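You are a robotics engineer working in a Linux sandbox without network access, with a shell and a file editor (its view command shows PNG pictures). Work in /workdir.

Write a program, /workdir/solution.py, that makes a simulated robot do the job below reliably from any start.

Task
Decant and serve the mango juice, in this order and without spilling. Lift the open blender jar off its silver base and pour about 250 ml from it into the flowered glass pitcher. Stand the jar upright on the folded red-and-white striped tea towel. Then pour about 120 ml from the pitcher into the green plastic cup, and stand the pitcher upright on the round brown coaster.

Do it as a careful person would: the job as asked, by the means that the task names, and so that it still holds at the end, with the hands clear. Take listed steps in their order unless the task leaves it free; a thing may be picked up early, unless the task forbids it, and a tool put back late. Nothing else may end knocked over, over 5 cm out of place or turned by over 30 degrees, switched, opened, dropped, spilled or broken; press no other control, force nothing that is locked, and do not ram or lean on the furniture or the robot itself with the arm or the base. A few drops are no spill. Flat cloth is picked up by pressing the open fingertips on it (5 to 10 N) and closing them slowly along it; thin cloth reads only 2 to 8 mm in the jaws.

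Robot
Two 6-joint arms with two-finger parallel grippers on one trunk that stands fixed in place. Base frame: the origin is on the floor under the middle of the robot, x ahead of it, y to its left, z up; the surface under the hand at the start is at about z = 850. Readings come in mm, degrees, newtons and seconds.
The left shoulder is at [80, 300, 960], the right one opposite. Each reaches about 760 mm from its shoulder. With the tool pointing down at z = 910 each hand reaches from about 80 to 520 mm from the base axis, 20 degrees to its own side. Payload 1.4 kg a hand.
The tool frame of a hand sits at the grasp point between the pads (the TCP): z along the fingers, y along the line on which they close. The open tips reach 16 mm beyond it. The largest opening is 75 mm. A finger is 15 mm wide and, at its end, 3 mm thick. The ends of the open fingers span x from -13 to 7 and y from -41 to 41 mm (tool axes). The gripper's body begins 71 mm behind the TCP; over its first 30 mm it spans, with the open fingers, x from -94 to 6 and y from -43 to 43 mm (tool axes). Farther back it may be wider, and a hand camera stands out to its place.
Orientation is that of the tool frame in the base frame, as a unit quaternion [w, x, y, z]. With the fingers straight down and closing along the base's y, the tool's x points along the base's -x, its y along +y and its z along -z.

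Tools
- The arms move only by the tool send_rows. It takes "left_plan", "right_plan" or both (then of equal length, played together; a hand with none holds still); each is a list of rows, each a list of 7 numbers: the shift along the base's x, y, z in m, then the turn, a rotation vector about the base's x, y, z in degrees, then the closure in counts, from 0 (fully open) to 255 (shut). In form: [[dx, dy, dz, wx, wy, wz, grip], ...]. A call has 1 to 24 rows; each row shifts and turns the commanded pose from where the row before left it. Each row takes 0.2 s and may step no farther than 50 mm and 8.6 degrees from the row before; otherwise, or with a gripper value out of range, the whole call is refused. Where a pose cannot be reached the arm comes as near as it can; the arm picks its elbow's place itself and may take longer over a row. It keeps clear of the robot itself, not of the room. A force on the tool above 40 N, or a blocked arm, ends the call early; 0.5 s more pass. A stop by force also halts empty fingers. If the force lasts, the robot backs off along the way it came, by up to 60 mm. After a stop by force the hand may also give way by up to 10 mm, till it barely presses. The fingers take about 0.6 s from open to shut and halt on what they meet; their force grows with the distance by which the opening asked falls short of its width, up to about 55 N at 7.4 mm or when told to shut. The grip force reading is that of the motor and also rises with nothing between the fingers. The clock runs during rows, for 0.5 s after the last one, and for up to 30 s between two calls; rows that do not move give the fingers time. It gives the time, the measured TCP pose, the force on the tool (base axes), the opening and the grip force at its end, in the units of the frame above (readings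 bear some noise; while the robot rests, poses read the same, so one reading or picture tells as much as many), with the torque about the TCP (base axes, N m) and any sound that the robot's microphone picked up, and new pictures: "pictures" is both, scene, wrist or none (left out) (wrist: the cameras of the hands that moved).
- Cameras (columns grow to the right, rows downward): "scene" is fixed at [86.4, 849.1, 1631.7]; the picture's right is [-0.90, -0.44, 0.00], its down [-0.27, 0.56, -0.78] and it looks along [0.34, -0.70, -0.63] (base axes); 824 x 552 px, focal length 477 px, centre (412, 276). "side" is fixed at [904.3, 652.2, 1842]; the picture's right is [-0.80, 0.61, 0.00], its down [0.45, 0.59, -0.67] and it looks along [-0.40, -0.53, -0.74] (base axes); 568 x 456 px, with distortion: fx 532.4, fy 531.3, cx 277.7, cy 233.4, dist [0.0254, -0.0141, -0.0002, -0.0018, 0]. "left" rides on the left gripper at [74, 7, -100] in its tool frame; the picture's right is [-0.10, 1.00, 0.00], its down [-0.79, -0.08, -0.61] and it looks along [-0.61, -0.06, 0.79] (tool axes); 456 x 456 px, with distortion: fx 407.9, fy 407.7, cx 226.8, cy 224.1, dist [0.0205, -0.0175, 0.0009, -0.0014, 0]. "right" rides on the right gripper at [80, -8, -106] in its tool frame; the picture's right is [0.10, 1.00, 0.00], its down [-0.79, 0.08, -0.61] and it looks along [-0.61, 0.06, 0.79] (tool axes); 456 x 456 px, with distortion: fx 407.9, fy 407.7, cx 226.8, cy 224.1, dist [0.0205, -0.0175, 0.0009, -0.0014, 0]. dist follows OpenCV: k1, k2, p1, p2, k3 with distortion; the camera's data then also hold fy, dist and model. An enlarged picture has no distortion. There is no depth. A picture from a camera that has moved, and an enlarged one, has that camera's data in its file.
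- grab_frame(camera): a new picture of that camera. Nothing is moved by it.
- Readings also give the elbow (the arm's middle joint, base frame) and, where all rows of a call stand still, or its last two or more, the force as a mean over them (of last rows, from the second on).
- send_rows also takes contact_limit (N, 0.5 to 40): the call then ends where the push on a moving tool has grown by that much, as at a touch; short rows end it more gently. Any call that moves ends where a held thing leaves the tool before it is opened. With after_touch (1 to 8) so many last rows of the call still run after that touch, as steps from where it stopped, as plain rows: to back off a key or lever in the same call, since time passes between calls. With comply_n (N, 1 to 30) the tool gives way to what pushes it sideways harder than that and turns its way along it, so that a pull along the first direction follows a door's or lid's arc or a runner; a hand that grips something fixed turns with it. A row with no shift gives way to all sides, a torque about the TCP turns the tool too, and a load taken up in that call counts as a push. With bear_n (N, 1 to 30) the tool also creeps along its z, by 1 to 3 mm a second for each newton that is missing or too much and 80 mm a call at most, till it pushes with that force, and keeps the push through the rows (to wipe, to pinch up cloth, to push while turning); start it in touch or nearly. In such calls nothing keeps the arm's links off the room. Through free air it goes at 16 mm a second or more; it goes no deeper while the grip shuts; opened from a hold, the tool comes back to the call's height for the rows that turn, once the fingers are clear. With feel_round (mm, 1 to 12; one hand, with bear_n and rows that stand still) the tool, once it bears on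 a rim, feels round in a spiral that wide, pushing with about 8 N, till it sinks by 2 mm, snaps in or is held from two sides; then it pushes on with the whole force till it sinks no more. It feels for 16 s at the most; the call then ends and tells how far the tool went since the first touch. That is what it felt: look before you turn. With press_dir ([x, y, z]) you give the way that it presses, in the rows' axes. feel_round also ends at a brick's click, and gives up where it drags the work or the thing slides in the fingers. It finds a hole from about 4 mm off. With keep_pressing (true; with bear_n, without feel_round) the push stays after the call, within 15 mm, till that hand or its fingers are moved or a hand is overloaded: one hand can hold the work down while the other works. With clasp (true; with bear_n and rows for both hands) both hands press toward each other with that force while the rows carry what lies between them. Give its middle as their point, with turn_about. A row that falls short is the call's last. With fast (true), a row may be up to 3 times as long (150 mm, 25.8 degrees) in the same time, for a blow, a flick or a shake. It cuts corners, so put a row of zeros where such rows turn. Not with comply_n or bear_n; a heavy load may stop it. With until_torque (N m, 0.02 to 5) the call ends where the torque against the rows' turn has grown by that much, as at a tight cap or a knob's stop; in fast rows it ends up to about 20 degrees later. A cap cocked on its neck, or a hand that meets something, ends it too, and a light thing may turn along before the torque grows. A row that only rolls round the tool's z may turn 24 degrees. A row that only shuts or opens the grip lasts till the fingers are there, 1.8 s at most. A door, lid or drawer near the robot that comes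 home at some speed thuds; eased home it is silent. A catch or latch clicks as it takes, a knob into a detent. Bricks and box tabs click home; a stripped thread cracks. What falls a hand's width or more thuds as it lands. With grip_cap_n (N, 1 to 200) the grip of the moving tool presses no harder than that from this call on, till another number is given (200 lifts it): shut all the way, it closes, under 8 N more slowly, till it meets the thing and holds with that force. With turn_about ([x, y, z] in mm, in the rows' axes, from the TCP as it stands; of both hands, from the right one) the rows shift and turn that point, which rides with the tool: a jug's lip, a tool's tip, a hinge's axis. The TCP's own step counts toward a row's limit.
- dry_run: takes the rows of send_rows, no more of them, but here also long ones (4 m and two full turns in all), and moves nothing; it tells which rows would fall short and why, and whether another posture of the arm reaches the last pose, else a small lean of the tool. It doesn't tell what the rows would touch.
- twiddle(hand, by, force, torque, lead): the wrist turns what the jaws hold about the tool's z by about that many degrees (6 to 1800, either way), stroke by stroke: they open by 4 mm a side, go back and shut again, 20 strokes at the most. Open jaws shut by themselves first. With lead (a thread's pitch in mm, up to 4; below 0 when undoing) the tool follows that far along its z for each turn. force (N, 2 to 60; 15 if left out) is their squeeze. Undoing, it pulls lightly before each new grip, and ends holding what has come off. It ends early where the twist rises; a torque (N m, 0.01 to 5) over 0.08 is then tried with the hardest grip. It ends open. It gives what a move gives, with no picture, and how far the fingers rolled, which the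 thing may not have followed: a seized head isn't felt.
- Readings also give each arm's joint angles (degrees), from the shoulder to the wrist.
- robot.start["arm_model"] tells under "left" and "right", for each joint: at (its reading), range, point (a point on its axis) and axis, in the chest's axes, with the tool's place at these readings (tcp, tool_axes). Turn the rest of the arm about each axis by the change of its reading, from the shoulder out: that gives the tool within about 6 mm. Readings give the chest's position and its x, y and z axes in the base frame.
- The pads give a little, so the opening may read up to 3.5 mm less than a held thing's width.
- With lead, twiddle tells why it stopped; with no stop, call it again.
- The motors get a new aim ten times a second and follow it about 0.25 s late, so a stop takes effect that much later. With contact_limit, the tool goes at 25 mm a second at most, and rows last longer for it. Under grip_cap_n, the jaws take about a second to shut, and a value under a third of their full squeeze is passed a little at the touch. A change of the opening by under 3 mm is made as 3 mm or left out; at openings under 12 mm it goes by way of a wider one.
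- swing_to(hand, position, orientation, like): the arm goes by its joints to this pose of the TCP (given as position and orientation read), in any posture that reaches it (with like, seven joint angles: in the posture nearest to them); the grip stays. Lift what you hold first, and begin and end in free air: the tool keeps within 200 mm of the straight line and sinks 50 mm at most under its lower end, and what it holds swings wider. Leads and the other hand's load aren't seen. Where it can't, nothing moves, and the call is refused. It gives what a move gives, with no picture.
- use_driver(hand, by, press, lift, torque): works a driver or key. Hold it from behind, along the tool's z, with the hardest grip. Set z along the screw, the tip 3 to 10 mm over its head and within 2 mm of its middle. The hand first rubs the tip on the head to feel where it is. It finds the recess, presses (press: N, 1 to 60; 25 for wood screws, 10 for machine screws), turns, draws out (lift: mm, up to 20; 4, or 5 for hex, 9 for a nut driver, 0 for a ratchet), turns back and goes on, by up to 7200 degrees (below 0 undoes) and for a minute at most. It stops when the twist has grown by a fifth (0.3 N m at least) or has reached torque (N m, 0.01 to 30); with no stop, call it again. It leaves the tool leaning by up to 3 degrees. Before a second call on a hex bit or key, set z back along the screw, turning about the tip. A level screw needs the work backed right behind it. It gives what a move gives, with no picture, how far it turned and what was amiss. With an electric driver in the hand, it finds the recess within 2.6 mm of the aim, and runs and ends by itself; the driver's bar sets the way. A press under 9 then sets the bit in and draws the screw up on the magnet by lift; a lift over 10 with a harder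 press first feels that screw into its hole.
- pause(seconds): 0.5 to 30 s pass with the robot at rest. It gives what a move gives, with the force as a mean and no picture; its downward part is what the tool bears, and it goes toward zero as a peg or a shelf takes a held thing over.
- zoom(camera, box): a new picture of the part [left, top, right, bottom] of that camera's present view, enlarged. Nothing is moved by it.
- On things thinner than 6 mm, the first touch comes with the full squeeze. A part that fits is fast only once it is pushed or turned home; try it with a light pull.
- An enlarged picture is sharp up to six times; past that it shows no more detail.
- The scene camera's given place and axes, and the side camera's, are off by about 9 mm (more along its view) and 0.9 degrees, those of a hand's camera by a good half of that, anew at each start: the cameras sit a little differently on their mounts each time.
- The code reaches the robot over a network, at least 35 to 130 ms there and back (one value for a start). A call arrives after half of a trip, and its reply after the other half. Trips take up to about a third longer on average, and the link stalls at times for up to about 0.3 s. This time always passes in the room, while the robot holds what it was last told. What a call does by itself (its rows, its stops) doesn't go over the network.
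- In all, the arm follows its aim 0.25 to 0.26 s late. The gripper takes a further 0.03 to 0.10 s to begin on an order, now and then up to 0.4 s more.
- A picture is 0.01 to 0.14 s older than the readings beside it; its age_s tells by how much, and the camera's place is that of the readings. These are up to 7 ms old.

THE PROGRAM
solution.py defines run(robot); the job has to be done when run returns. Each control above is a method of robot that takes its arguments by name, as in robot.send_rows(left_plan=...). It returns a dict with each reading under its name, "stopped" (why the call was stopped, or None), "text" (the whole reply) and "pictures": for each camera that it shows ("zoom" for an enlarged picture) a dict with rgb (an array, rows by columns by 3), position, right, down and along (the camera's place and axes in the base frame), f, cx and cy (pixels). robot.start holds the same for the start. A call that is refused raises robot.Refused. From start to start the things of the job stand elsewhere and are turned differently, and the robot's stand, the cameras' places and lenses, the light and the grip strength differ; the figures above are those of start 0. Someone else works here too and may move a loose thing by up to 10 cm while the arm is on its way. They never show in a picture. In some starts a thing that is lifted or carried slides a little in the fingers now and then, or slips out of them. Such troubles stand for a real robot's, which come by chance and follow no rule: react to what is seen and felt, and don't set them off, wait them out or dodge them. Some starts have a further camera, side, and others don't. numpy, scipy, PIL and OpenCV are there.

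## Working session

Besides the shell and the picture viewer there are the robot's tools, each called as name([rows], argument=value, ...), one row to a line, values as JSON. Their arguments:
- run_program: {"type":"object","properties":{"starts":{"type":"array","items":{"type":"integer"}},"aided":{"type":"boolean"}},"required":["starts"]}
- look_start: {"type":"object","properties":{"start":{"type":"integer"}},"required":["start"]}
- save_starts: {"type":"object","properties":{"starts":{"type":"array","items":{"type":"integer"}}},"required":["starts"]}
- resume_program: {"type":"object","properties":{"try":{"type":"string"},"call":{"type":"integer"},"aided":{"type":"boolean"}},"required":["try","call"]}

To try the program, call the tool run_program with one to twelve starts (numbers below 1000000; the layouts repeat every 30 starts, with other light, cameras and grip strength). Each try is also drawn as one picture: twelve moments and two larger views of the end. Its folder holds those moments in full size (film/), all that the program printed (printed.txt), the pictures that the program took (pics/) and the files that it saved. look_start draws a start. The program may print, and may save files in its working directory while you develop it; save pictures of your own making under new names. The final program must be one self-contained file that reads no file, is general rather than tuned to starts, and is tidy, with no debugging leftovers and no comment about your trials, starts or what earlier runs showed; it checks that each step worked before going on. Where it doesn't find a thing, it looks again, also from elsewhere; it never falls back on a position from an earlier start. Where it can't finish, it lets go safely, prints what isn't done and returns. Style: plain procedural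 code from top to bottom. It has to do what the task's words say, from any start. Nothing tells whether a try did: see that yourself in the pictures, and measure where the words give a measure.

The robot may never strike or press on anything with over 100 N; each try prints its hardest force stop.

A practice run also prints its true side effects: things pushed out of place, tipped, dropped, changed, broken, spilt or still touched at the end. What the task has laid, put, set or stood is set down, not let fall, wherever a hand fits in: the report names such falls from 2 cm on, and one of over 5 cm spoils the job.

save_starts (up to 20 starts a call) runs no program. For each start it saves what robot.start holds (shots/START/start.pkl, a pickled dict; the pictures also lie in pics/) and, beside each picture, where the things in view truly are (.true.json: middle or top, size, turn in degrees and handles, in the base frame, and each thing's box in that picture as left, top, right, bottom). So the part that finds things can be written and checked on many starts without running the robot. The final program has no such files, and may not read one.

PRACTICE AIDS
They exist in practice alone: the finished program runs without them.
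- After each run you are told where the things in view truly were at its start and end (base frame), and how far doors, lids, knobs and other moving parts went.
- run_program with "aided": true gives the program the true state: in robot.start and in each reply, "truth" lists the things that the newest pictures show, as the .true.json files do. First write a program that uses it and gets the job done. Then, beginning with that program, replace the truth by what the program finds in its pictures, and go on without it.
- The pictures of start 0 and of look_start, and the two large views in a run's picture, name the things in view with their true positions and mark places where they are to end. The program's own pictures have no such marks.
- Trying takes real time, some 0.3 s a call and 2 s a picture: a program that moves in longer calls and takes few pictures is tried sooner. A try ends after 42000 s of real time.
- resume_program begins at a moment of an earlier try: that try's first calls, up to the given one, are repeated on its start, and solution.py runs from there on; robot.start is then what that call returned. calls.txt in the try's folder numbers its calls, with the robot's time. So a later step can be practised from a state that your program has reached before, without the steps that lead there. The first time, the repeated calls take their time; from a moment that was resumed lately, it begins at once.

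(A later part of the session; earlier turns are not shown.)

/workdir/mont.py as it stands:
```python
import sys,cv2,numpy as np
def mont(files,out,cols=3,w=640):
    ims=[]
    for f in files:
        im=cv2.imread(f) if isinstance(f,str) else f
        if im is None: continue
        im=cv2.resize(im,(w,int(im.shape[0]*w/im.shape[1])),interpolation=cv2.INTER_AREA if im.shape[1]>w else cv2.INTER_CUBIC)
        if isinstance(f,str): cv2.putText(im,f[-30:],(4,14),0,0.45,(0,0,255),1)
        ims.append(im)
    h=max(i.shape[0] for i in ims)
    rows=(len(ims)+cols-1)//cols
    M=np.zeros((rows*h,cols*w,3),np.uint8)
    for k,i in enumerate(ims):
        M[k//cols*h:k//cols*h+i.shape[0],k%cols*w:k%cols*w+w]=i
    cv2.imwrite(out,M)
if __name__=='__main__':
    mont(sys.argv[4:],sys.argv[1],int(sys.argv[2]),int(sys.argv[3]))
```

run_program(starts=[133,138,97,131,113,86])

```text
start 133: the program ran to its end; ended at 585 s after 382 calls; force stops 0; side effects: none; picture: runs/052_start133/film.png
truly, at the start (base frame, mm): blender jar middle [777.0, 120.0, 1116.0], turned 123.0 degrees; flowered glass pitcher middle [619.0, -86.0, 958.0], turned 2.0 degrees; folded tea towel middle [462.0, 382.0, 858.0], turned -109.0 degrees; plastic cup middle [394.0, -128.0, 900.0], turned -125.0 degrees; coaster middle [381.0, 76.0, 853.0], turned 83.0 degrees; drinking glass middle [625.0, -350.0, 912.0], turned -70.0 degrees; drinking glass middle [635.0, -230.0, 912.0], turned -90.0 degrees; drinking glass middle [640.0, -470.0, 912.0], turned -50.0 degrees; mango middle [718.0, 348.0, 883.0], turned -28.0 degrees; blender speed dial middle [695.0, 100.0, 936.0], turned to 0.0 degrees (shut 0.0, open 120.0); spoon middle [390.0, 700.0, 859.0], turned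 -90.0 degrees; mango middle [750.0, 427.0, 884.0], turned -20.0 degrees; drinking glass middle [650.0, -600.0, 912.0], turned -30.0 degrees; green tray middle [781.0, 414.0, 864.0], turned -115.0 degrees; blender base middle [790.0, 100.0, 931.0], turned -90.0 degrees; mango middle [790.0, 501.0, 884.0], turned -32.0 degrees
truly, at the end (base frame, mm): blender jar middle [467.0, 405.0, 983.0], turned 74.0 degrees; flowered glass pitcher middle [387.0, 89.0, 964.0], turned 53.0 degrees; folded tea towel middle [463.0, 382.0, 858.0], turned -109.0 degrees; plastic cup middle [394.0, -128.0, 900.0], turned -125.0 degrees; coaster middle [382.0, 76.0, 853.0], turned 82.0 degrees; blender rotor middle [461.0, 382.0, 907.0], turned to -1.3 degrees (shut 0.0, open 360.0)
truly, parts that move: blender speed dial turns from 0 (shut) to 120 (open) degrees: 0 at the start, 0 to 0 on the way, 0 at the end; pulse button slides from 0 (shut) to 3 (open) mm: -0 at the start, -0 to -0 on the way, -0 at the end; blender rotor turns from 0 (shut) to 360 (open) degrees: -1.3 at the start, -1.3 to -1.3 on the way, -1.3 at the end; drive coupling turns from 0 (shut) to 360 (open) degrees: -0 at the start, -0 to -0 on the way, -0 at the end; safety pin slides from 0 (shut) to 5 (open) mm: -0 at the start, -0 to -0 on the way, -0 at the end; top counter drawer slides from 0 (shut) to 475 (open) mm: 0 at the start, 0 to 0 on the way, 0 at the end
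The pitcher got about 244 ml, and the jar stands on the towel.
The cup got about 114 ml, and the pitcher stands on the coaster.

start 138: the program ran to its end; ended at 610 s after 446 calls; force stops 0; side effects: none; picture: runs/052_start138/film.png
truly, at the start (base frame, mm): blender jar middle [777.0, 120.0, 1116.0], turned 123.0 degrees; flowered glass pitcher middle [589.0, 16.0, 958.0], turned -95.0 degrees; folded tea towel middle [479.0, 293.0, 858.0], turned -158.0 degrees; plastic cup middle [436.0, -104.0, 900.0], turned 144.0 degrees; coaster middle [394.0, 33.0, 853.0], turned -14.0 degrees; drinking glass middle [625.0, -350.0, 912.0], turned -70.0 degrees; drinking glass middle [635.0, -230.0, 912.0], turned -90.0 degrees; drinking glass middle [640.0, -470.0, 912.0], turned -50.0 degrees; spoon middle [390.0, 700.0, 859.0], turned -90.0 degrees; top counter drawer middle [563.0, 590.0, 735.0], slid to 0.0 (shut 0.0, open 475.0); mango middle [718.0, 348.0, 883.0], turned -28.0 degrees; blender speed dial middle [695.0, 100.0, 936.0], turned to 0.0 degrees (shut 0.0, open 120.0)
truly, at the end (base frame, mm): blender jar middle [492.0, 311.0, 983.0], turned 59.0 degrees; flowered glass pitcher middle [393.0, 22.0, 964.0], turned -115.0 degrees; folded tea towel middle [479.0, 293.0, 858.0], turned -158.0 degrees; plastic cup middle [436.0, -104.0, 900.0], turned 144.0 degrees; coaster middle [394.0, 33.0, 853.0], turned -14.0 degrees; blender rotor middle [480.0, 291.0, 907.0], turned to -1.3 degrees (shut 0.0, open 360.0)
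truly, parts that move: top counter drawer slides from 0 (shut) to 475 (open) mm: 0 at the start, 0 to 0 on the way, 0 at the end; blender speed dial turns from 0 (shut) to 120 (open) degrees: 0 at the start, 0 to 0 on the way, 0 at the end; pulse button slides from 0 (shut) to 3 (open) mm: -0 at the start, -0 to -0 on the way, -0 at the end; blender rotor turns from 0 (shut) to 360 (open) degrees: -1.3 at the start, -1.3 to -1.3 on the way, -1.3 at the end; drive coupling turns from 0 (shut) to 360 (open) degrees: -0 at the start, -0 to -0 on the way, -0 at the end; safety pin slides from 0 (shut) to 5 (open) mm: -0 at the start, -0 to -0 on the way, -0 at the end
The pitcher got about 272 ml, and the jar stands on the towel.
The cup got about 122 ml, and the pitcher stands on the coaster.

start 97: the program ran to its end; ended at 565 s after 384 calls; force stops 0; side effects: none; picture: runs/052_start97/film.png
truly, at the start (base frame, mm): blender jar middle [777.0, 170.0, 1116.0], turned 123.0 degrees; flowered glass pitcher middle [552.0, -10.0, 958.0], turned -6.0 degrees; folded tea towel middle [470.0, 437.0, 858.0], turned 91.0 degrees; plastic cup middle [424.0, -163.0, 900.0], turned 26.0 degrees; coaster middle [376.0, 127.0, 853.0], turned 108.0 degrees; drinking glass middle [625.0, -300.0, 912.0], turned -70.0 degrees; drinking glass middle [635.0, -180.0, 912.0], turned -90.0 degrees; drinking glass middle [640.0, -420.0, 912.0], turned -50.0 degrees; blender speed dial middle [695.0, 150.0, 936.0], turned to 0.0 degrees (shut 0.0, open 120.0); mango middle [718.0, 398.0, 883.0], turned -28.0 degrees; mango middle [750.0, 477.0, 884.0], turned -20.0 degrees; right counter cupboard door middle [364.0, -393.0, 485.0], turned to 0.0 degrees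 (shut 0.0, open 108.0); green tray middle [781.0, 464.0, 864.0], turned -115.0 degrees; blender base middle [790.0, 150.0, 931.0], turned -90.0 degrees; spoon middle [390.0, 750.0, 859.0], turned -90.0 degrees
truly, at the end (base frame, mm): blender jar middle [465.0, 458.0, 983.0], turned 110.0 degrees; flowered glass pitcher middle [388.0, 136.0, 964.0], turned 37.0 degrees; folded tea towel middle [474.0, 438.0, 858.0], turned 90.0 degrees; plastic cup middle [424.0, -163.0, 900.0], turned 26.0 degrees; coaster middle [376.0, 127.0, 853.0], turned 108.0 degrees; blender rotor middle [473.0, 435.0, 907.0], turned to -1.3 degrees (shut 0.0, open 360.0)
truly, parts that move: blender speed dial turns from 0 (shut) to 120 (open) degrees: 0 at the start, 0 to 0 on the way, 0 at the end; right counter cupboard door turns from 0 (shut) to 108 (open) degrees: 0 at the start, 0 to 0 on the way, 0 at the end; pulse button slides from 0 (shut) to 3 (open) mm: -0 at the start, -0 to -0 on the way, -0 at the end; blender rotor turns from 0 (shut) to 360 (open) degrees: -1.3 at the start, -1.3 to -1.3 on the way, -1.3 at the end; drive coupling turns from 0 (shut) to 360 (open) degrees: -0 at the start, -0 to -0 on the way, -0 at the end; safety pin slides from 0 (shut) to 5 (open) mm: -0 at the start, -0 to -0 on the way, -0 at the end
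The pitcher got about 248 ml, and the jar stands on the towel.
The cup got about 118 ml, and the pitcher stands on the coaster.

start 131: the program ran to its end; ended at 598 s after 398 calls; force stops 0; side effects: none; picture: runs/052_start131/film.png
truly, at the start (base frame, mm): blender jar middle [777.0, 170.0, 1116.0], turned 123.0 degrees; flowered glass pitcher middle [632.0, -28.0, 958.0], turned 178.0 degrees; folded tea towel middle [412.0, 244.0, 858.0], turned -10.0 degrees; plastic cup middle [495.0, -172.0, 900.0], turned 148.0 degrees; coaster middle [422.0, 57.0, 853.0], turned 2.0 degrees; drinking glass middle [625.0, -300.0, 912.0], turned -70.0 degrees; drinking glass middle [635.0, -180.0, 912.0], turned -90.0 degrees; drinking glass middle [640.0, -420.0, 912.0], turned -50.0 degrees; blender speed dial middle [695.0, 150.0, 936.0], turned to 0.0 degrees (shut 0.0, open 120.0); mango middle [718.0, 398.0, 883.0], turned -28.0 degrees; drinking glass middle [650.0, -550.0, 912.0], turned -30.0 degrees; mango middle [750.0, 477.0, 884.0], turned -20.0 degrees; green tray middle [781.0, 464.0, 864.0], turned -115.0 degrees; blender base middle [790.0, 150.0, 931.0], turned -90.0 degrees; spoon middle [390.0, 750.0, 859.0], turned -90.0 degrees
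truly, at the end (base frame, mm): blender jar middle [421.0, 266.0, 983.0], turned 82.0 degrees; flowered glass pitcher middle [431.0, 45.0, 964.0], turned -59.0 degrees; folded tea towel middle [415.0, 243.0, 858.0], turned -11.0 degrees; plastic cup middle [495.0, -172.0, 900.0], turned 148.0 degrees; coaster middle [422.0, 57.0, 853.0], turned 2.0 degrees; blender rotor middle [417.0, 242.0, 907.0], turned to -1.3 degrees (shut 0.0, open 360.0)
truly, parts that move: blender speed dial turns from 0 (shut) to 120 (open) degrees: 0 at the start, 0 to 0 on the way, 0 at the end; pulse button slides from 0 (shut) to 3 (open) mm: -0 at the start, -0 to -0 on the way, -0 at the end; blender rotor turns from 0 (shut) to 360 (open) degrees: -1.3 at the start, -1.3 to -1.3 on the way, -1.3 at the end; safety pin slides from 0 (shut) to 5 (open) mm: -0 at the start, -0 to -0 on the way, -0 at the end; drive coupling turns from 0 (shut) to 360 (open) degrees: -0 at the start, -0 to -0 on the way, -0 at the end; top counter drawer slides from 0 (shut) to 475 (open) mm: 0 at the start, 0 to 0 on the way, 0 at the end
The pitcher got about 249 ml, and the jar stands on the towel.
The cup got about 123 ml, and the pitcher stands on the coaster.

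start 113: the program ran to its end; ended at 552 s after 395 calls; force stops 0; side effects: none; picture: runs/052_start113/film.png
truly, at the start (base frame, mm): blender jar middle [727.0, 20.0, 1116.0], turned 123.0 degrees; flowered glass pitcher middle [561.0, -181.0, 958.0], turned 1.0 degrees; folded tea towel middle [369.0, 249.0, 858.0], turned -19.0 degrees; plastic cup middle [371.0, -235.0, 900.0], turned -170.0 degrees; coaster middle [364.0, -79.0, 853.0], turned 163.0 degrees; mango middle [668.0, 248.0, 883.0], turned -28.0 degrees; drinking glass middle [575.0, -450.0, 912.0], turned -70.0 degrees; mango middle [700.0, 327.0, 884.0], turned -20.0 degrees; drinking glass middle [585.0, -330.0, 912.0], turned -90.0 degrees; top counter drawer middle [513.0, 490.0, 735.0], slid to 0.0 (shut 0.0, open 475.0); green tray middle [731.0, 314.0, 864.0], turned -115.0 degrees; mango middle [740.0, 401.0, 884.0], turned -32.0 degrees; spoon middle [340.0, 600.0, 859.0], turned -90.0 degrees; mango piece middle [636.0, 599.0, 867.0], turned -60.0 degrees; mango piece middle [674.0, 581.0, 867.0], turned 30.0 degrees; blender speed dial middle [645.0, 0.0, 936.0], turned to 0.0 degrees (shut 0.0, open 120.0)
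truly, at the end (base frame, mm): blender jar middle [358.0, 273.0, 983.0], turned 120.0 degrees; flowered glass pitcher middle [374.0, -72.0, 964.0], turned 38.0 degrees; folded tea towel middle [369.0, 249.0, 858.0], turned -19.0 degrees; plastic cup middle [371.0, -235.0, 900.0], turned -170.0 degrees; coaster middle [366.0, -79.0, 853.0], turned 161.0 degrees; blender rotor middle [370.0, 252.0, 907.0], turned to -1.4 degrees (shut 0.0, open 360.0); spoon middle [340.0, 600.0, 859.0], turned -90.0 degrees; drinking glass middle [575.0, -450.0, 912.0], turned -70.0 degrees
truly, parts that move: top counter drawer slides from 0 (shut) to 475 (open) mm: 0 at the start, 0 to 0 on the way, 0 at the end; blender speed dial turns from 0 (shut) to 120 (open) degrees: 0 at the start, 0 to 0 on the way, 0 at the end; blender rotor turns from 0 (shut) to 360 (open) degrees: -1.3 at the start, -1.5 to -1.3 on the way, -1.4 at the end; drive coupling turns from 0 (shut) to 360 (open) degrees: 0 at the start, 0 to 0 on the way, 0 at the end; safety pin slides from 0 (shut) to 5 (open) mm: -0 at the start, -0 to -0 on the way, -0 at the end; pulse button slides from 0 (shut) to 3 (open) mm: -0 at the start, -0 to -0 on the way, -0 at the end
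The pitcher got about 241 ml, and the jar stands on the towel.
The cup got about 115 ml, and the pitcher stands on the coaster.

start 86: the program ran to its end; ended at 531 s after 376 calls; force stops 0; side effects: none; picture: runs/052_start86/film.png
truly, at the start (base frame, mm): blender jar middle [777.0, 170.0, 1116.0], turned 123.0 degrees; flowered glass pitcher middle [563.0, -28.0, 958.0], turned -2.0 degrees; folded tea towel middle [430.0, 456.0, 858.0], turned 166.0 degrees; plastic cup middle [402.0, -141.0, 900.0], turned 94.0 degrees; coaster middle [489.0, 158.0, 853.0], turned 91.0 degrees; drinking glass middle [625.0, -300.0, 912.0], turned -70.0 degrees; drinking glass middle [635.0, -180.0, 912.0], turned -90.0 degrees; drinking glass middle [640.0, -420.0, 912.0], turned -50.0 degrees; blender speed dial middle [695.0, 150.0, 936.0], turned to 0.0 degrees (shut 0.0, open 120.0); mango middle [718.0, 398.0, 883.0], turned -28.0 degrees; drinking glass middle [650.0, -550.0, 912.0], turned -30.0 degrees; mango middle [750.0, 477.0, 884.0], turned -20.0 degrees; green tray middle [781.0, 464.0, 864.0], turned -115.0 degrees; blender base middle [790.0, 150.0, 931.0], turned -90.0 degrees; spoon middle [390.0, 750.0, 859.0], turned -90.0 degrees
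truly, at the end (base frame, mm): blender jar middle [421.0, 477.0, 983.0], turned 120.0 degrees; flowered glass pitcher middle [499.0, 173.0, 964.0], turned 61.0 degrees; folded tea towel middle [434.0, 457.0, 858.0], turned 165.0 degrees; plastic cup middle [402.0, -141.0, 900.0], turned 94.0 degrees; coaster middle [489.0, 158.0, 853.0], turned 91.0 degrees; blender rotor middle [433.0, 456.0, 907.0], turned to -1.3 degrees (shut 0.0, open 360.0)
truly, parts that move: blender speed dial turns from 0 (shut) to 120 (open) degrees: 0 at the start, 0 to 0 on the way, 0 at the end; pulse button slides from 0 (shut) to 3 (open) mm: -0 at the start, -0 to -0 on the way, -0 at the end; blender rotor turns from 0 (shut) to 360 (open) degrees: -1.3 at the start, -1.3 to -1.3 on the way, -1.3 at the end; drive coupling turns from 0 (shut) to 360 (open) degrees: -0 at the start, -0 to -0 on the way, -0 at the end; safety pin slides from 0 (shut) to 5 (open) mm: -0 at the start, -0 to -0 on the way, -0 at the end
The pitcher got about 237 ml, and the jar stands on the towel.
The cup got about 116 ml, and the pitcher stands on the coaster.
```

```bash
cd /workdir; export OMP_NUM_THREADS=1; cmp solution.py final_042.py && echo same; python mont.py v/ends.jpg 3 520 runs/052_start*/film/11_*; python dev/cupcheck.py runs/052_start133:394:-128 runs/052_start138:436:-104 runs/052_start97:424:-163 runs/052_start131:495:-172 runs/052_start113:371:-235 runs/052_start86:402:-141; python dev/last.py runs/052_start138 runs/052_start133 runs/052_start86; cp v/m.jpg v/last.jpg
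```

```text
same
runs/052_start133 ['48.0 mm = 112 ml']
runs/052_start138 ['52.4 mm = 124 ml']
runs/052_start97 ['54.6 mm = 131 ml']
runs/052_start131 ['52.0 mm = 123 ml', '51.9 mm = 123 ml']
runs/052_start113 ['48.8 mm = 114 ml', '48.8 mm = 114 ml']
runs/052_start86 ['51.5 mm = 122 ml']
runs/052_start138 [(227, 7), (239, 7), (251, 7), (373, 6), (384, 6), (395, 6)]
runs/052_start133 [(169, 7), (181, 7), (300, 6), (311, 6), (322, 6), (333, 6)]
runs/052_start86 [(177, 7), (189, 7), (303, 7), (315, 7), (327, 7)]
```

View /workdir/v/ends.jpg

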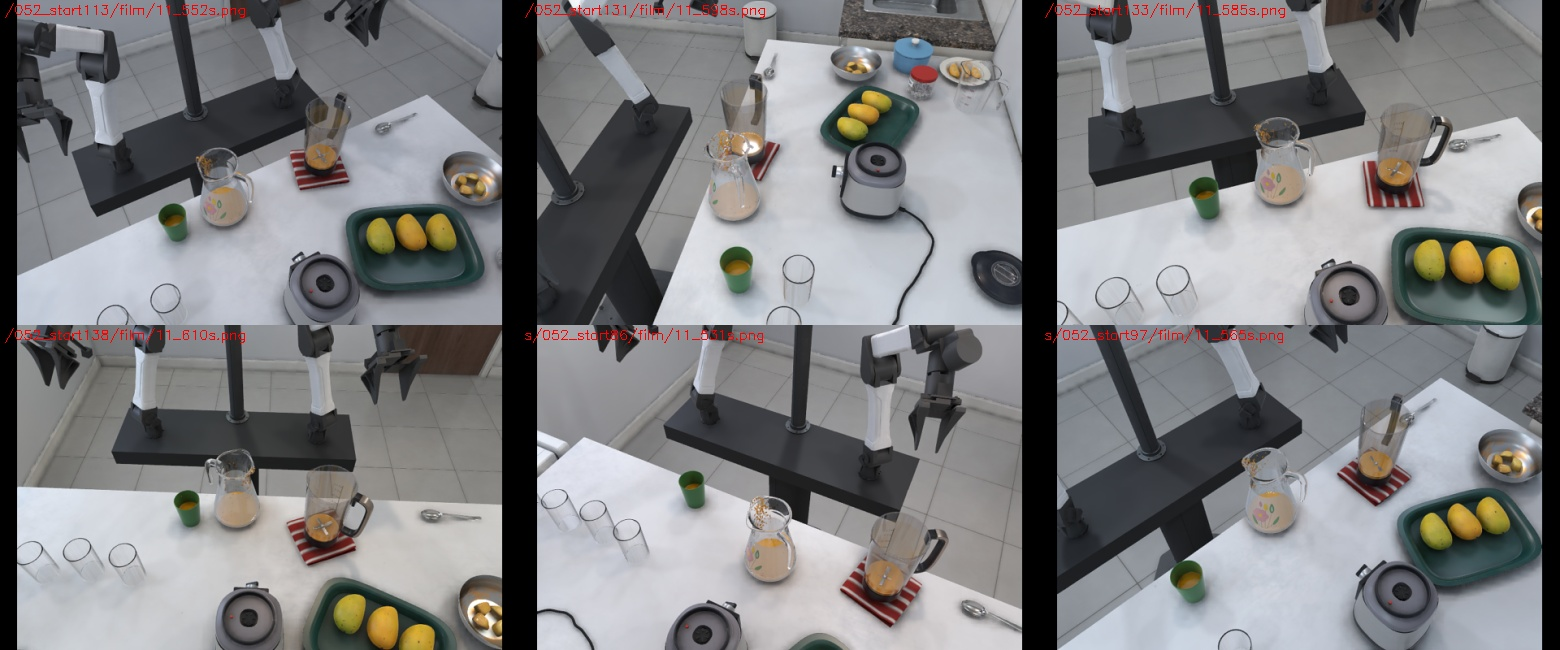

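View /workdir/v/last.jpg

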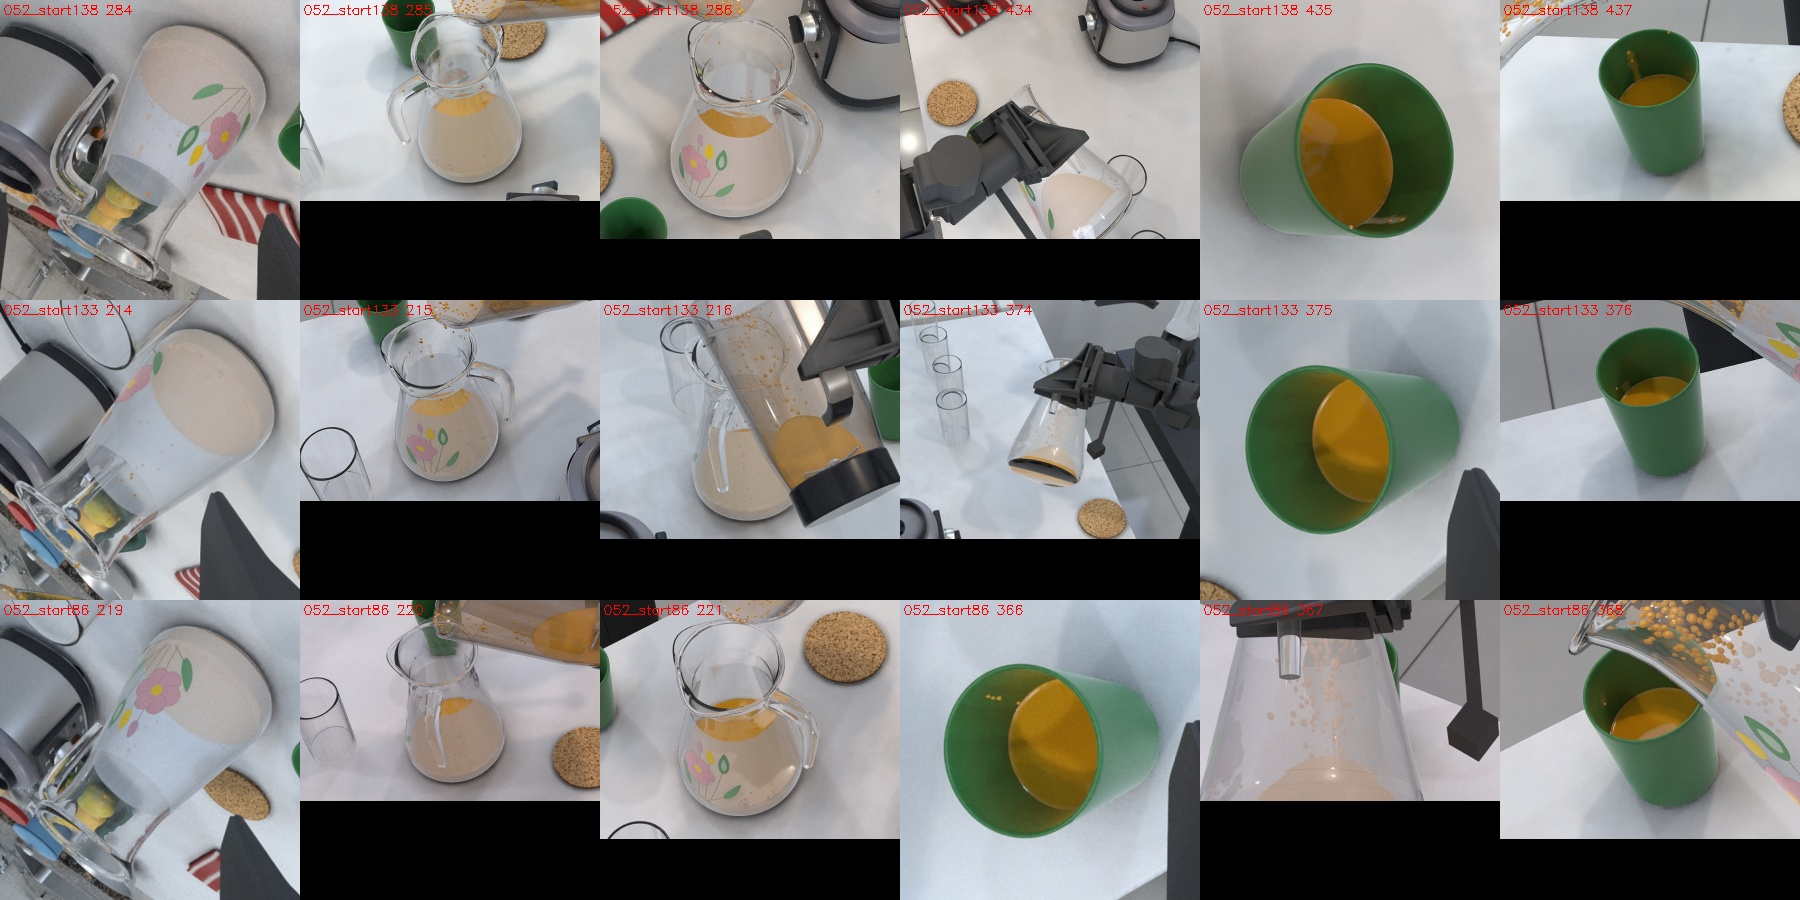

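```bash
cd /workdir && cmp solution.py final_042.py && echo same && wc -l solution.py && ls runs | tail -8
```

```text
same
2279 solution.py
051_start103
051_start108
052_start113
052_start131
052_start133
052_start138
052_start86
052_start97
```

run_program(starts=[98,91,90,88,89,105])

```text
start 98: the program ran to its end; ended at 542 s after 379 calls; force stops 0; side effects: none; picture: runs/053_start98/film.png
truly, at the start (base frame, mm): blender jar middle [727.0, 20.0, 1116.0], turned 123.0 degrees; flowered glass pitcher middle [532.0, -117.0, 958.0], turned 98.0 degrees; folded tea towel middle [407.0, 300.0, 858.0], turned 77.0 degrees; plastic cup middle [454.0, -363.0, 900.0], turned 118.0 degrees; coaster middle [366.0, -72.0, 853.0], turned 138.0 degrees; spoon middle [340.0, 600.0, 859.0], turned -90.0 degrees; drinking glass middle [585.0, -330.0, 912.0], turned -90.0 degrees; drinking glass middle [575.0, -450.0, 912.0], turned -70.0 degrees; top counter drawer middle [513.0, 490.0, 735.0], slid to 0.0 (shut 0.0, open 475.0); mango middle [668.0, 248.0, 883.0], turned -28.0 degrees; mango middle [700.0, 327.0, 884.0], turned -20.0 degrees; second counter drawer middle [513.0, 490.0, 602.0], slid to 0.0 (shut 0.0, open 475.0); green tray middle [731.0, 314.0, 864.0], turned -115.0 degrees; mango piece middle [636.0, 599.0, 867.0], turned -60.0 degrees; mango middle [740.0, 401.0, 884.0], turned -32.0 degrees
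truly, at the end (base frame, mm): blender jar middle [387.0, 306.0, 983.0], turned 164.0 degrees; flowered glass pitcher middle [368.0, -58.0, 964.0], turned 90.0 degrees; folded tea towel middle [408.0, 300.0, 858.0], turned 77.0 degrees; plastic cup middle [454.0, -363.0, 900.0], turned 118.0 degrees; coaster middle [366.0, -72.0, 853.0], turned 138.0 degrees; blender rotor middle [410.0, 299.0, 907.0], turned to -1.3 degrees (shut 0.0, open 360.0); spoon middle [340.0, 600.0, 859.0], turned -90.0 degrees; drinking glass middle [575.0, -450.0, 912.0], turned -70.0 degrees
truly, parts that move: top counter drawer slides from 0 (shut) to 475 (open) mm: 0 at the start, 0 to 0 on the way, 0 at the end; second counter drawer slides from 0 (shut) to 475 (open) mm: 0 at the start, 0 to 0 on the way, 0 at the end; blender speed dial turns from 0 (shut) to 120 (open) degrees: 0 at the start, 0 to 0 on the way, 0 at the end; pulse button slides from 0 (shut) to 3 (open) mm: -0 at the start, -0 to -0 on the way, -0 at the end; blender rotor turns from 0 (shut) to 360 (open) degrees: -1.3 at the start, -1.3 to -1.3 on the way, -1.3 at the end; drive coupling turns from 0 (shut) to 360 (open) degrees: 0 at the start, 0 to 0 on the way, 0 at the end; safety pin slides from 0 (shut) to 5 (open) mm: -0 at the start, -0 to -0 on the way, -0 at the end
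The pitcher got about 242 ml, and the jar stands on the towel.
The cup got about 115 ml, and the pitcher stands on the coaster.

start 91: the program ran to its end; ended at 818 s after 593 calls; force stops 0; side effects: none; picture: runs/053_start91/film.png
truly, at the start (base frame, mm): blender jar middle [777.0, -130.0, 1116.0], turned 123.0 degrees; flowered glass pitcher middle [452.0, -306.0, 958.0], turned 5.0 degrees; folded tea towel middle [441.0, 144.0, 858.0], turned 33.0 degrees; plastic cup middle [487.0, -512.0, 900.0], turned 11.0 degrees; coaster middle [420.0, -113.0, 853.0], turned -64.0 degrees; spoon middle [390.0, 450.0, 859.0], turned -90.0 degrees; blender speed dial middle [695.0, -150.0, 936.0], turned to 0.0 degrees (shut 0.0, open 120.0); top counter drawer middle [563.0, 340.0, 735.0], slid to 0.0 (shut 0.0, open 475.0); blender base middle [790.0, -150.0, 931.0], turned -90.0 degrees; drinking glass middle [635.0, -480.0, 912.0], turned -90.0 degrees; mango piece middle [686.0, 449.0, 867.0], turned -60.0 degrees; second counter drawer middle [563.0, 340.0, 602.0], slid to 0.0 (shut 0.0, open 475.0); mango piece middle [724.0, 431.0, 867.0], turned 30.0 degrees; steel bowl middle [710.0, 460.0, 882.0], turned -90.0 degrees; mango piece middle [695.0, 487.0, 866.0], turned -153.0 degrees; mango middle [718.0, 98.0, 883.0], turned -28.0 degrees
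truly, at the end (base frame, mm): blender jar middle [434.0, 166.0, 983.0], turned 121.0 degrees; flowered glass pitcher middle [422.0, -125.0, 964.0], turned -84.0 degrees; folded tea towel middle [442.0, 144.0, 858.0], turned 32.0 degrees; plastic cup middle [487.0, -512.0, 900.0], turned 11.0 degrees; coaster middle [420.0, -113.0, 853.0], turned -64.0 degrees; spoon middle [390.0, 450.0, 859.0], turned -90.0 degrees
truly, parts that move: blender speed dial turns from 0 (shut) to 120 (open) degrees: 0 at the start, 0 to 0 on the way, 0 at the end; top counter drawer slides from 0 (shut) to 475 (open) mm: 0 at the start, 0 to 0 on the way, 0 at the end; second counter drawer slides from 0 (shut) to 475 (open) mm: 0 at the start, 0 to 0 on the way, 0 at the end; left counter cupboard door turns from 0 (shut) to 108 (open) degrees: 0 at the start, 0 to 0 on the way, 0 at the end; pulse button slides from 0 (shut) to 3 (open) mm: -0 at the start, -0 to -0 on the way, -0 at the end; blender rotor turns from 0 (shut) to 360 (open) degrees: -1.3 at the start, -1.3 to -1.3 on the way, -1.3 at the end; safety pin slides from 0 (shut) to 5 (open) mm: -0 at the start, -0 to -0 on the way, -0 at the end; drive coupling turns from 0 (shut) to 360 (open) degrees: -0 at the start, -0 to -0 on the way, -0 at the end
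The pitcher got about 254 ml, and the jar stands on the towel.
The cup got about 123 ml, and the pitcher stands on the coaster.

start 90: the program ran to its end; ended at 574 s after 406 calls; force stops 0; side effects: none; picture: runs/053_start90/film.png
truly, at the start (base frame, mm): blender jar middle [777.0, 170.0, 1116.0], turned 123.0 degrees; flowered glass pitcher middle [571.0, 101.0, 958.0], turned 5.0 degrees; folded tea towel middle [456.0, 447.0, 858.0], turned -127.0 degrees; plastic cup middle [534.0, -171.0, 900.0], turned 37.0 degrees; coaster middle [368.0, 126.0, 853.0], turned 5.0 degrees; drinking glass middle [625.0, -300.0, 912.0], turned -70.0 degrees; drinking glass middle [635.0, -180.0, 912.0], turned -90.0 degrees; drinking glass middle [640.0, -420.0, 912.0], turned -50.0 degrees; blender speed dial middle [695.0, 150.0, 936.0], turned to 0.0 degrees (shut 0.0, open 120.0); mango middle [718.0, 398.0, 883.0], turned -28.0 degrees; drinking glass middle [650.0, -550.0, 912.0], turned -30.0 degrees; mango middle [750.0, 477.0, 884.0], turned -20.0 degrees; right counter cupboard door middle [364.0, -393.0, 485.0], turned to 0.0 degrees (shut 0.0, open 108.0); green tray middle [781.0, 464.0, 864.0], turned -115.0 degrees; blender base middle [790.0, 150.0, 931.0], turned -90.0 degrees; spoon middle [390.0, 750.0, 859.0], turned -90.0 degrees
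truly, at the end (base frame, mm): blender jar middle [450.0, 469.0, 983.0], turned 119.0 degrees; flowered glass pitcher middle [368.0, 114.0, 964.0], turned -99.0 degrees; folded tea towel middle [460.0, 448.0, 858.0], turned -128.0 degrees; plastic cup middle [534.0, -171.0, 900.0], turned 37.0 degrees; coaster middle [371.0, 130.0, 853.0], turned 6.0 degrees; blender rotor middle [462.0, 448.0, 907.0], turned to -1.3 degrees (shut 0.0, open 360.0)
truly, parts that move: blender speed dial turns from 0 (shut) to 120 (open) degrees: 0 at the start, 0 to 0 on the way, 0 at the end; right counter cupboard door turns from 0 (shut) to 108 (open) degrees: 0 at the start, 0 to 0 on the way, 0 at the end; pulse button slides from 0 (shut) to 3 (open) mm: -0 at the start, -0 to -0 on the way, -0 at the end; blender rotor turns from 0 (shut) to 360 (open) degrees: -1.3 at the start, -1.3 to -1.3 on the way, -1.3 at the end; drive coupling turns from 0 (shut) to 360 (open) degrees: -0 at the start, -0 to -0 on the way, -0 at the end; safety pin slides from 0 (shut) to 5 (open) mm: -0 at the start, -0 to -0 on the way, -0 at the end
The pitcher got about 255 ml, and the jar stands on the towel.
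The cup got about 115 ml, and the pitcher stands on the coaster.

start 88: the program ran to its end; ended at 546 s after 401 calls; force stops 0; side effects: none; picture: runs/053_start88/film.png
truly, at the start (base frame, mm): blender jar middle [777.0, 170.0, 1116.0], turned 123.0 degrees; flowered glass pitcher middle [570.0, 48.0, 958.0], turned -8.0 degrees; folded tea towel middle [445.0, 393.0, 858.0], turned -62.0 degrees; plastic cup middle [403.0, -121.0, 900.0], turned 42.0 degrees; coaster middle [393.0, 140.0, 853.0], turned -108.0 degrees; drinking glass middle [625.0, -300.0, 912.0], turned -70.0 degrees; drinking glass middle [635.0, -180.0, 912.0], turned -90.0 degrees; drinking glass middle [640.0, -420.0, 912.0], turned -50.0 degrees; blender speed dial middle [695.0, 150.0, 936.0], turned to 0.0 degrees (shut 0.0, open 120.0); mango middle [718.0, 398.0, 883.0], turned -28.0 degrees; drinking glass middle [650.0, -550.0, 912.0], turned -30.0 degrees; mango middle [750.0, 477.0, 884.0], turned -20.0 degrees; green tray middle [781.0, 464.0, 864.0], turned -115.0 degrees; blender base middle [790.0, 150.0, 931.0], turned -90.0 degrees; spoon middle [390.0, 750.0, 859.0], turned -90.0 degrees
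truly, at the end (base frame, mm): blender jar middle [440.0, 412.0, 983.0], turned 126.0 degrees; flowered glass pitcher middle [407.0, 132.0, 964.0], turned -45.0 degrees; folded tea towel middle [448.0, 393.0, 858.0], turned -62.0 degrees; plastic cup middle [403.0, -121.0, 900.0], turned 42.0 degrees; blender rotor middle [454.0, 392.0, 907.0], turned to -1.3 degrees (shut 0.0, open 360.0)
truly, parts that move: blender speed dial turns from 0 (shut) to 120 (open) degrees: 0 at the start, 0 to 0 on the way, 0 at the end; pulse button slides from 0 (shut) to 3 (open) mm: -0 at the start, -0 to -0 on the way, -0 at the end; blender rotor turns from 0 (shut) to 360 (open) degrees: -1.3 at the start, -1.3 to -1.3 on the way, -1.3 at the end; drive coupling turns from 0 (shut) to 360 (open) degrees: -0 at the start, -0 to -0 on the way, -0 at the end; safety pin slides from 0 (shut) to 5 (open) mm: -0 at the start, -0 to -0 on the way, -0 at the end
The pitcher got about 254 ml, and the jar stands on the towel.
The cup got about 124 ml, and the pitcher stands on the coaster.

start 89: the program ran to its end; ended at 573 s after 401 calls; force stops 0; side effects: none; picture: runs/053_start89/film.png
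truly, at the start (base frame, mm): blender jar middle [777.0, -230.0, 1116.0], turned 123.0 degrees; flowered glass pitcher middle [570.0, -379.0, 958.0], turned -174.0 degrees; folded tea towel middle [414.0, -54.0, 858.0], turned -163.0 degrees; plastic cup middle [394.0, -607.0, 900.0], turned -61.0 degrees; coaster middle [383.0, -276.0, 853.0], turned 59.0 degrees; spoon middle [390.0, 350.0, 859.0], turned -90.0 degrees; mango piece middle [686.0, 349.0, 867.0], turned -60.0 degrees; blender speed dial middle [695.0, -250.0, 936.0], turned to 0.0 degrees (shut 0.0, open 120.0); mango piece middle [695.0, 387.0, 866.0], turned -153.0 degrees; steel bowl middle [710.0, 360.0, 882.0], turned -90.0 degrees; mango piece middle [724.0, 331.0, 867.0], turned 30.0 degrees; second counter drawer middle [563.0, 240.0, 602.0], slid to 0.0 (shut 0.0, open 475.0); mango piece middle [736.0, 376.0, 868.0], turned 119.0 degrees; drinking glass middle [635.0, -580.0, 912.0], turned -90.0 degrees; blender base middle [790.0, -250.0, 931.0], turned -90.0 degrees; mango middle [750.0, 77.0, 884.0], turned -20.0 degrees
truly, at the end (base frame, mm): blender jar middle [404.0, -32.0, 983.0], turned 121.0 degrees; flowered glass pitcher middle [388.0, -286.0, 964.0], turned -75.0 degrees; folded tea towel middle [416.0, -53.0, 858.0], turned -163.0 degrees; plastic cup middle [394.0, -607.0, 900.0], turned -61.0 degrees; coaster middle [383.0, -276.0, 853.0], turned 59.0 degrees; spoon middle [390.0, 350.0, 859.0], turned -90.0 degrees
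truly, parts that move: blender speed dial turns from 0 (shut) to 120 (open) degrees: 0 at the start, 0 to 0 on the way, 0 at the end; second counter drawer slides from 0 (shut) to 475 (open) mm: 0 at the start, 0 to 0 on the way, 0 at the end; pulse button slides from 0 (shut) to 3 (open) mm: -0 at the start, -0 to -0 on the way, -0 at the end; blender rotor turns from 0 (shut) to 360 (open) degrees: -1.3 at the start, -1.3 to -1.3 on the way, -1.3 at the end; safety pin slides from 0 (shut) to 5 (open) mm: -0 at the start, -0 to -0 on the way, -0 at the end; drive coupling turns from 0 (shut) to 360 (open) degrees: -0 at the start, -0 to -0 on the way, -0 at the end
The pitcher got about 254 ml, and the jar stands on the towel.
The cup got about 126 ml, and the pitcher stands on the coaster.

start 105: the program ran to its end; ended at 487 s after 338 calls; force stops 0; side effects: none; picture: runs/053_start105/film.png
truly, at the start (base frame, mm): blender jar middle [777.0, 170.0, 1116.0], turned 123.0 degrees; flowered glass pitcher middle [557.0, 67.0, 958.0], turned 94.0 degrees; folded tea towel middle [437.0, 422.0, 858.0], turned 130.0 degrees; plastic cup middle [455.0, -190.0, 900.0], turned -48.0 degrees; coaster middle [397.0, 88.0, 853.0], turned -90.0 degrees; drinking glass middle [625.0, -300.0, 912.0], turned -70.0 degrees; drinking glass middle [635.0, -180.0, 912.0], turned -90.0 degrees; drinking glass middle [640.0, -420.0, 912.0], turned -50.0 degrees; mango middle [718.0, 398.0, 883.0], turned -28.0 degrees; blender speed dial middle [695.0, 150.0, 936.0], turned to 0.0 degrees (shut 0.0, open 120.0); drinking glass middle [650.0, -550.0, 912.0], turned -30.0 degrees; mango middle [750.0, 477.0, 884.0], turned -20.0 degrees; top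 counter drawer middle [563.0, 640.0, 735.0], slid to 0.0 (shut 0.0, open 475.0); right counter cupboard door middle [364.0, -393.0, 485.0], turned to 0.0 degrees (shut 0.0, open 108.0); green tray middle [781.0, 464.0, 864.0], turned -115.0 degrees; spoon middle [390.0, 750.0, 859.0], turned -90.0 degrees
truly, at the end (base frame, mm): blender jar middle [437.0, 443.0, 983.0], turned 88.0 degrees; flowered glass pitcher middle [394.0, 102.0, 964.0], turned 96.0 degrees; folded tea towel middle [439.0, 421.0, 858.0], turned 130.0 degrees; plastic cup middle [455.0, -190.0, 900.0], turned -48.0 degrees; coaster middle [397.0, 88.0, 853.0], turned -90.0 degrees; blender rotor middle [437.0, 419.0, 907.0], turned to -1.3 degrees (shut 0.0, open 360.0)
truly, parts that move: blender speed dial turns from 0 (shut) to 120 (open) degrees: 0 at the start, 0 to 0 on the way, 0 at the end; top counter drawer slides from 0 (shut) to 475 (open) mm: 0 at the start, 0 to 0 on the way, 0 at the end; right counter cupboard door turns from 0 (shut) to 108 (open) degrees: 0 at the start, 0 to 0 on the way, 0 at the end; pulse button slides from 0 (shut) to 3 (open) mm: -0 at the start, -0 to -0 on the way, -0 at the end; blender rotor turns from 0 (shut) to 360 (open) degrees: -1.3 at the start, -1.3 to -1.3 on the way, -1.3 at the end; drive coupling turns from 0 (shut) to 360 (open) degrees: 0 at the start, 0 to 0 on the way, 0 at the end; safety pin slides from 0 (shut) to 5 (open) mm: -0 at the start, -0 to -0 on the way, -0 at the end
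The pitcher got about 242 ml, and the jar stands on the towel.
The cup got about 132 ml, and the pitcher stands on the coaster.
```

```bash
cd /workdir && export OMP_NUM_THREADS=1 && cmp solution.py final_042.py && echo same && python mont.py v/ends.jpg 3 520 runs/053_start*/film/11_* && ls -d runs/053_start* && python dev/cupcheck.py runs/053_start98:454:-363 runs/053_start91:487:-512 runs/053_start90:534:-171 runs/053_start88:403:-121 runs/053_start89:394:-607 runs/053_start105:455:-190
```

```text
same
runs/053_start105
runs/053_start88
runs/053_start89
runs/053_start90
runs/053_start91
runs/053_start98
runs/053_start98 ['48.3 mm = 113 ml', '49.5 mm = 116 ml']
runs/053_start91 ['51.6 mm = 122 ml']
runs/053_start90 ['48.4 mm = 113 ml', '53.5 mm = 128 ml']
runs/053_start88 ['52.1 mm = 124 ml', '51.4 mm = 122 ml']
runs/053_start89 ['53.6 mm = 128 ml', '99.9 mm = 285 ml']
runs/053_start105 ['55.0 mm = 132 ml']
```

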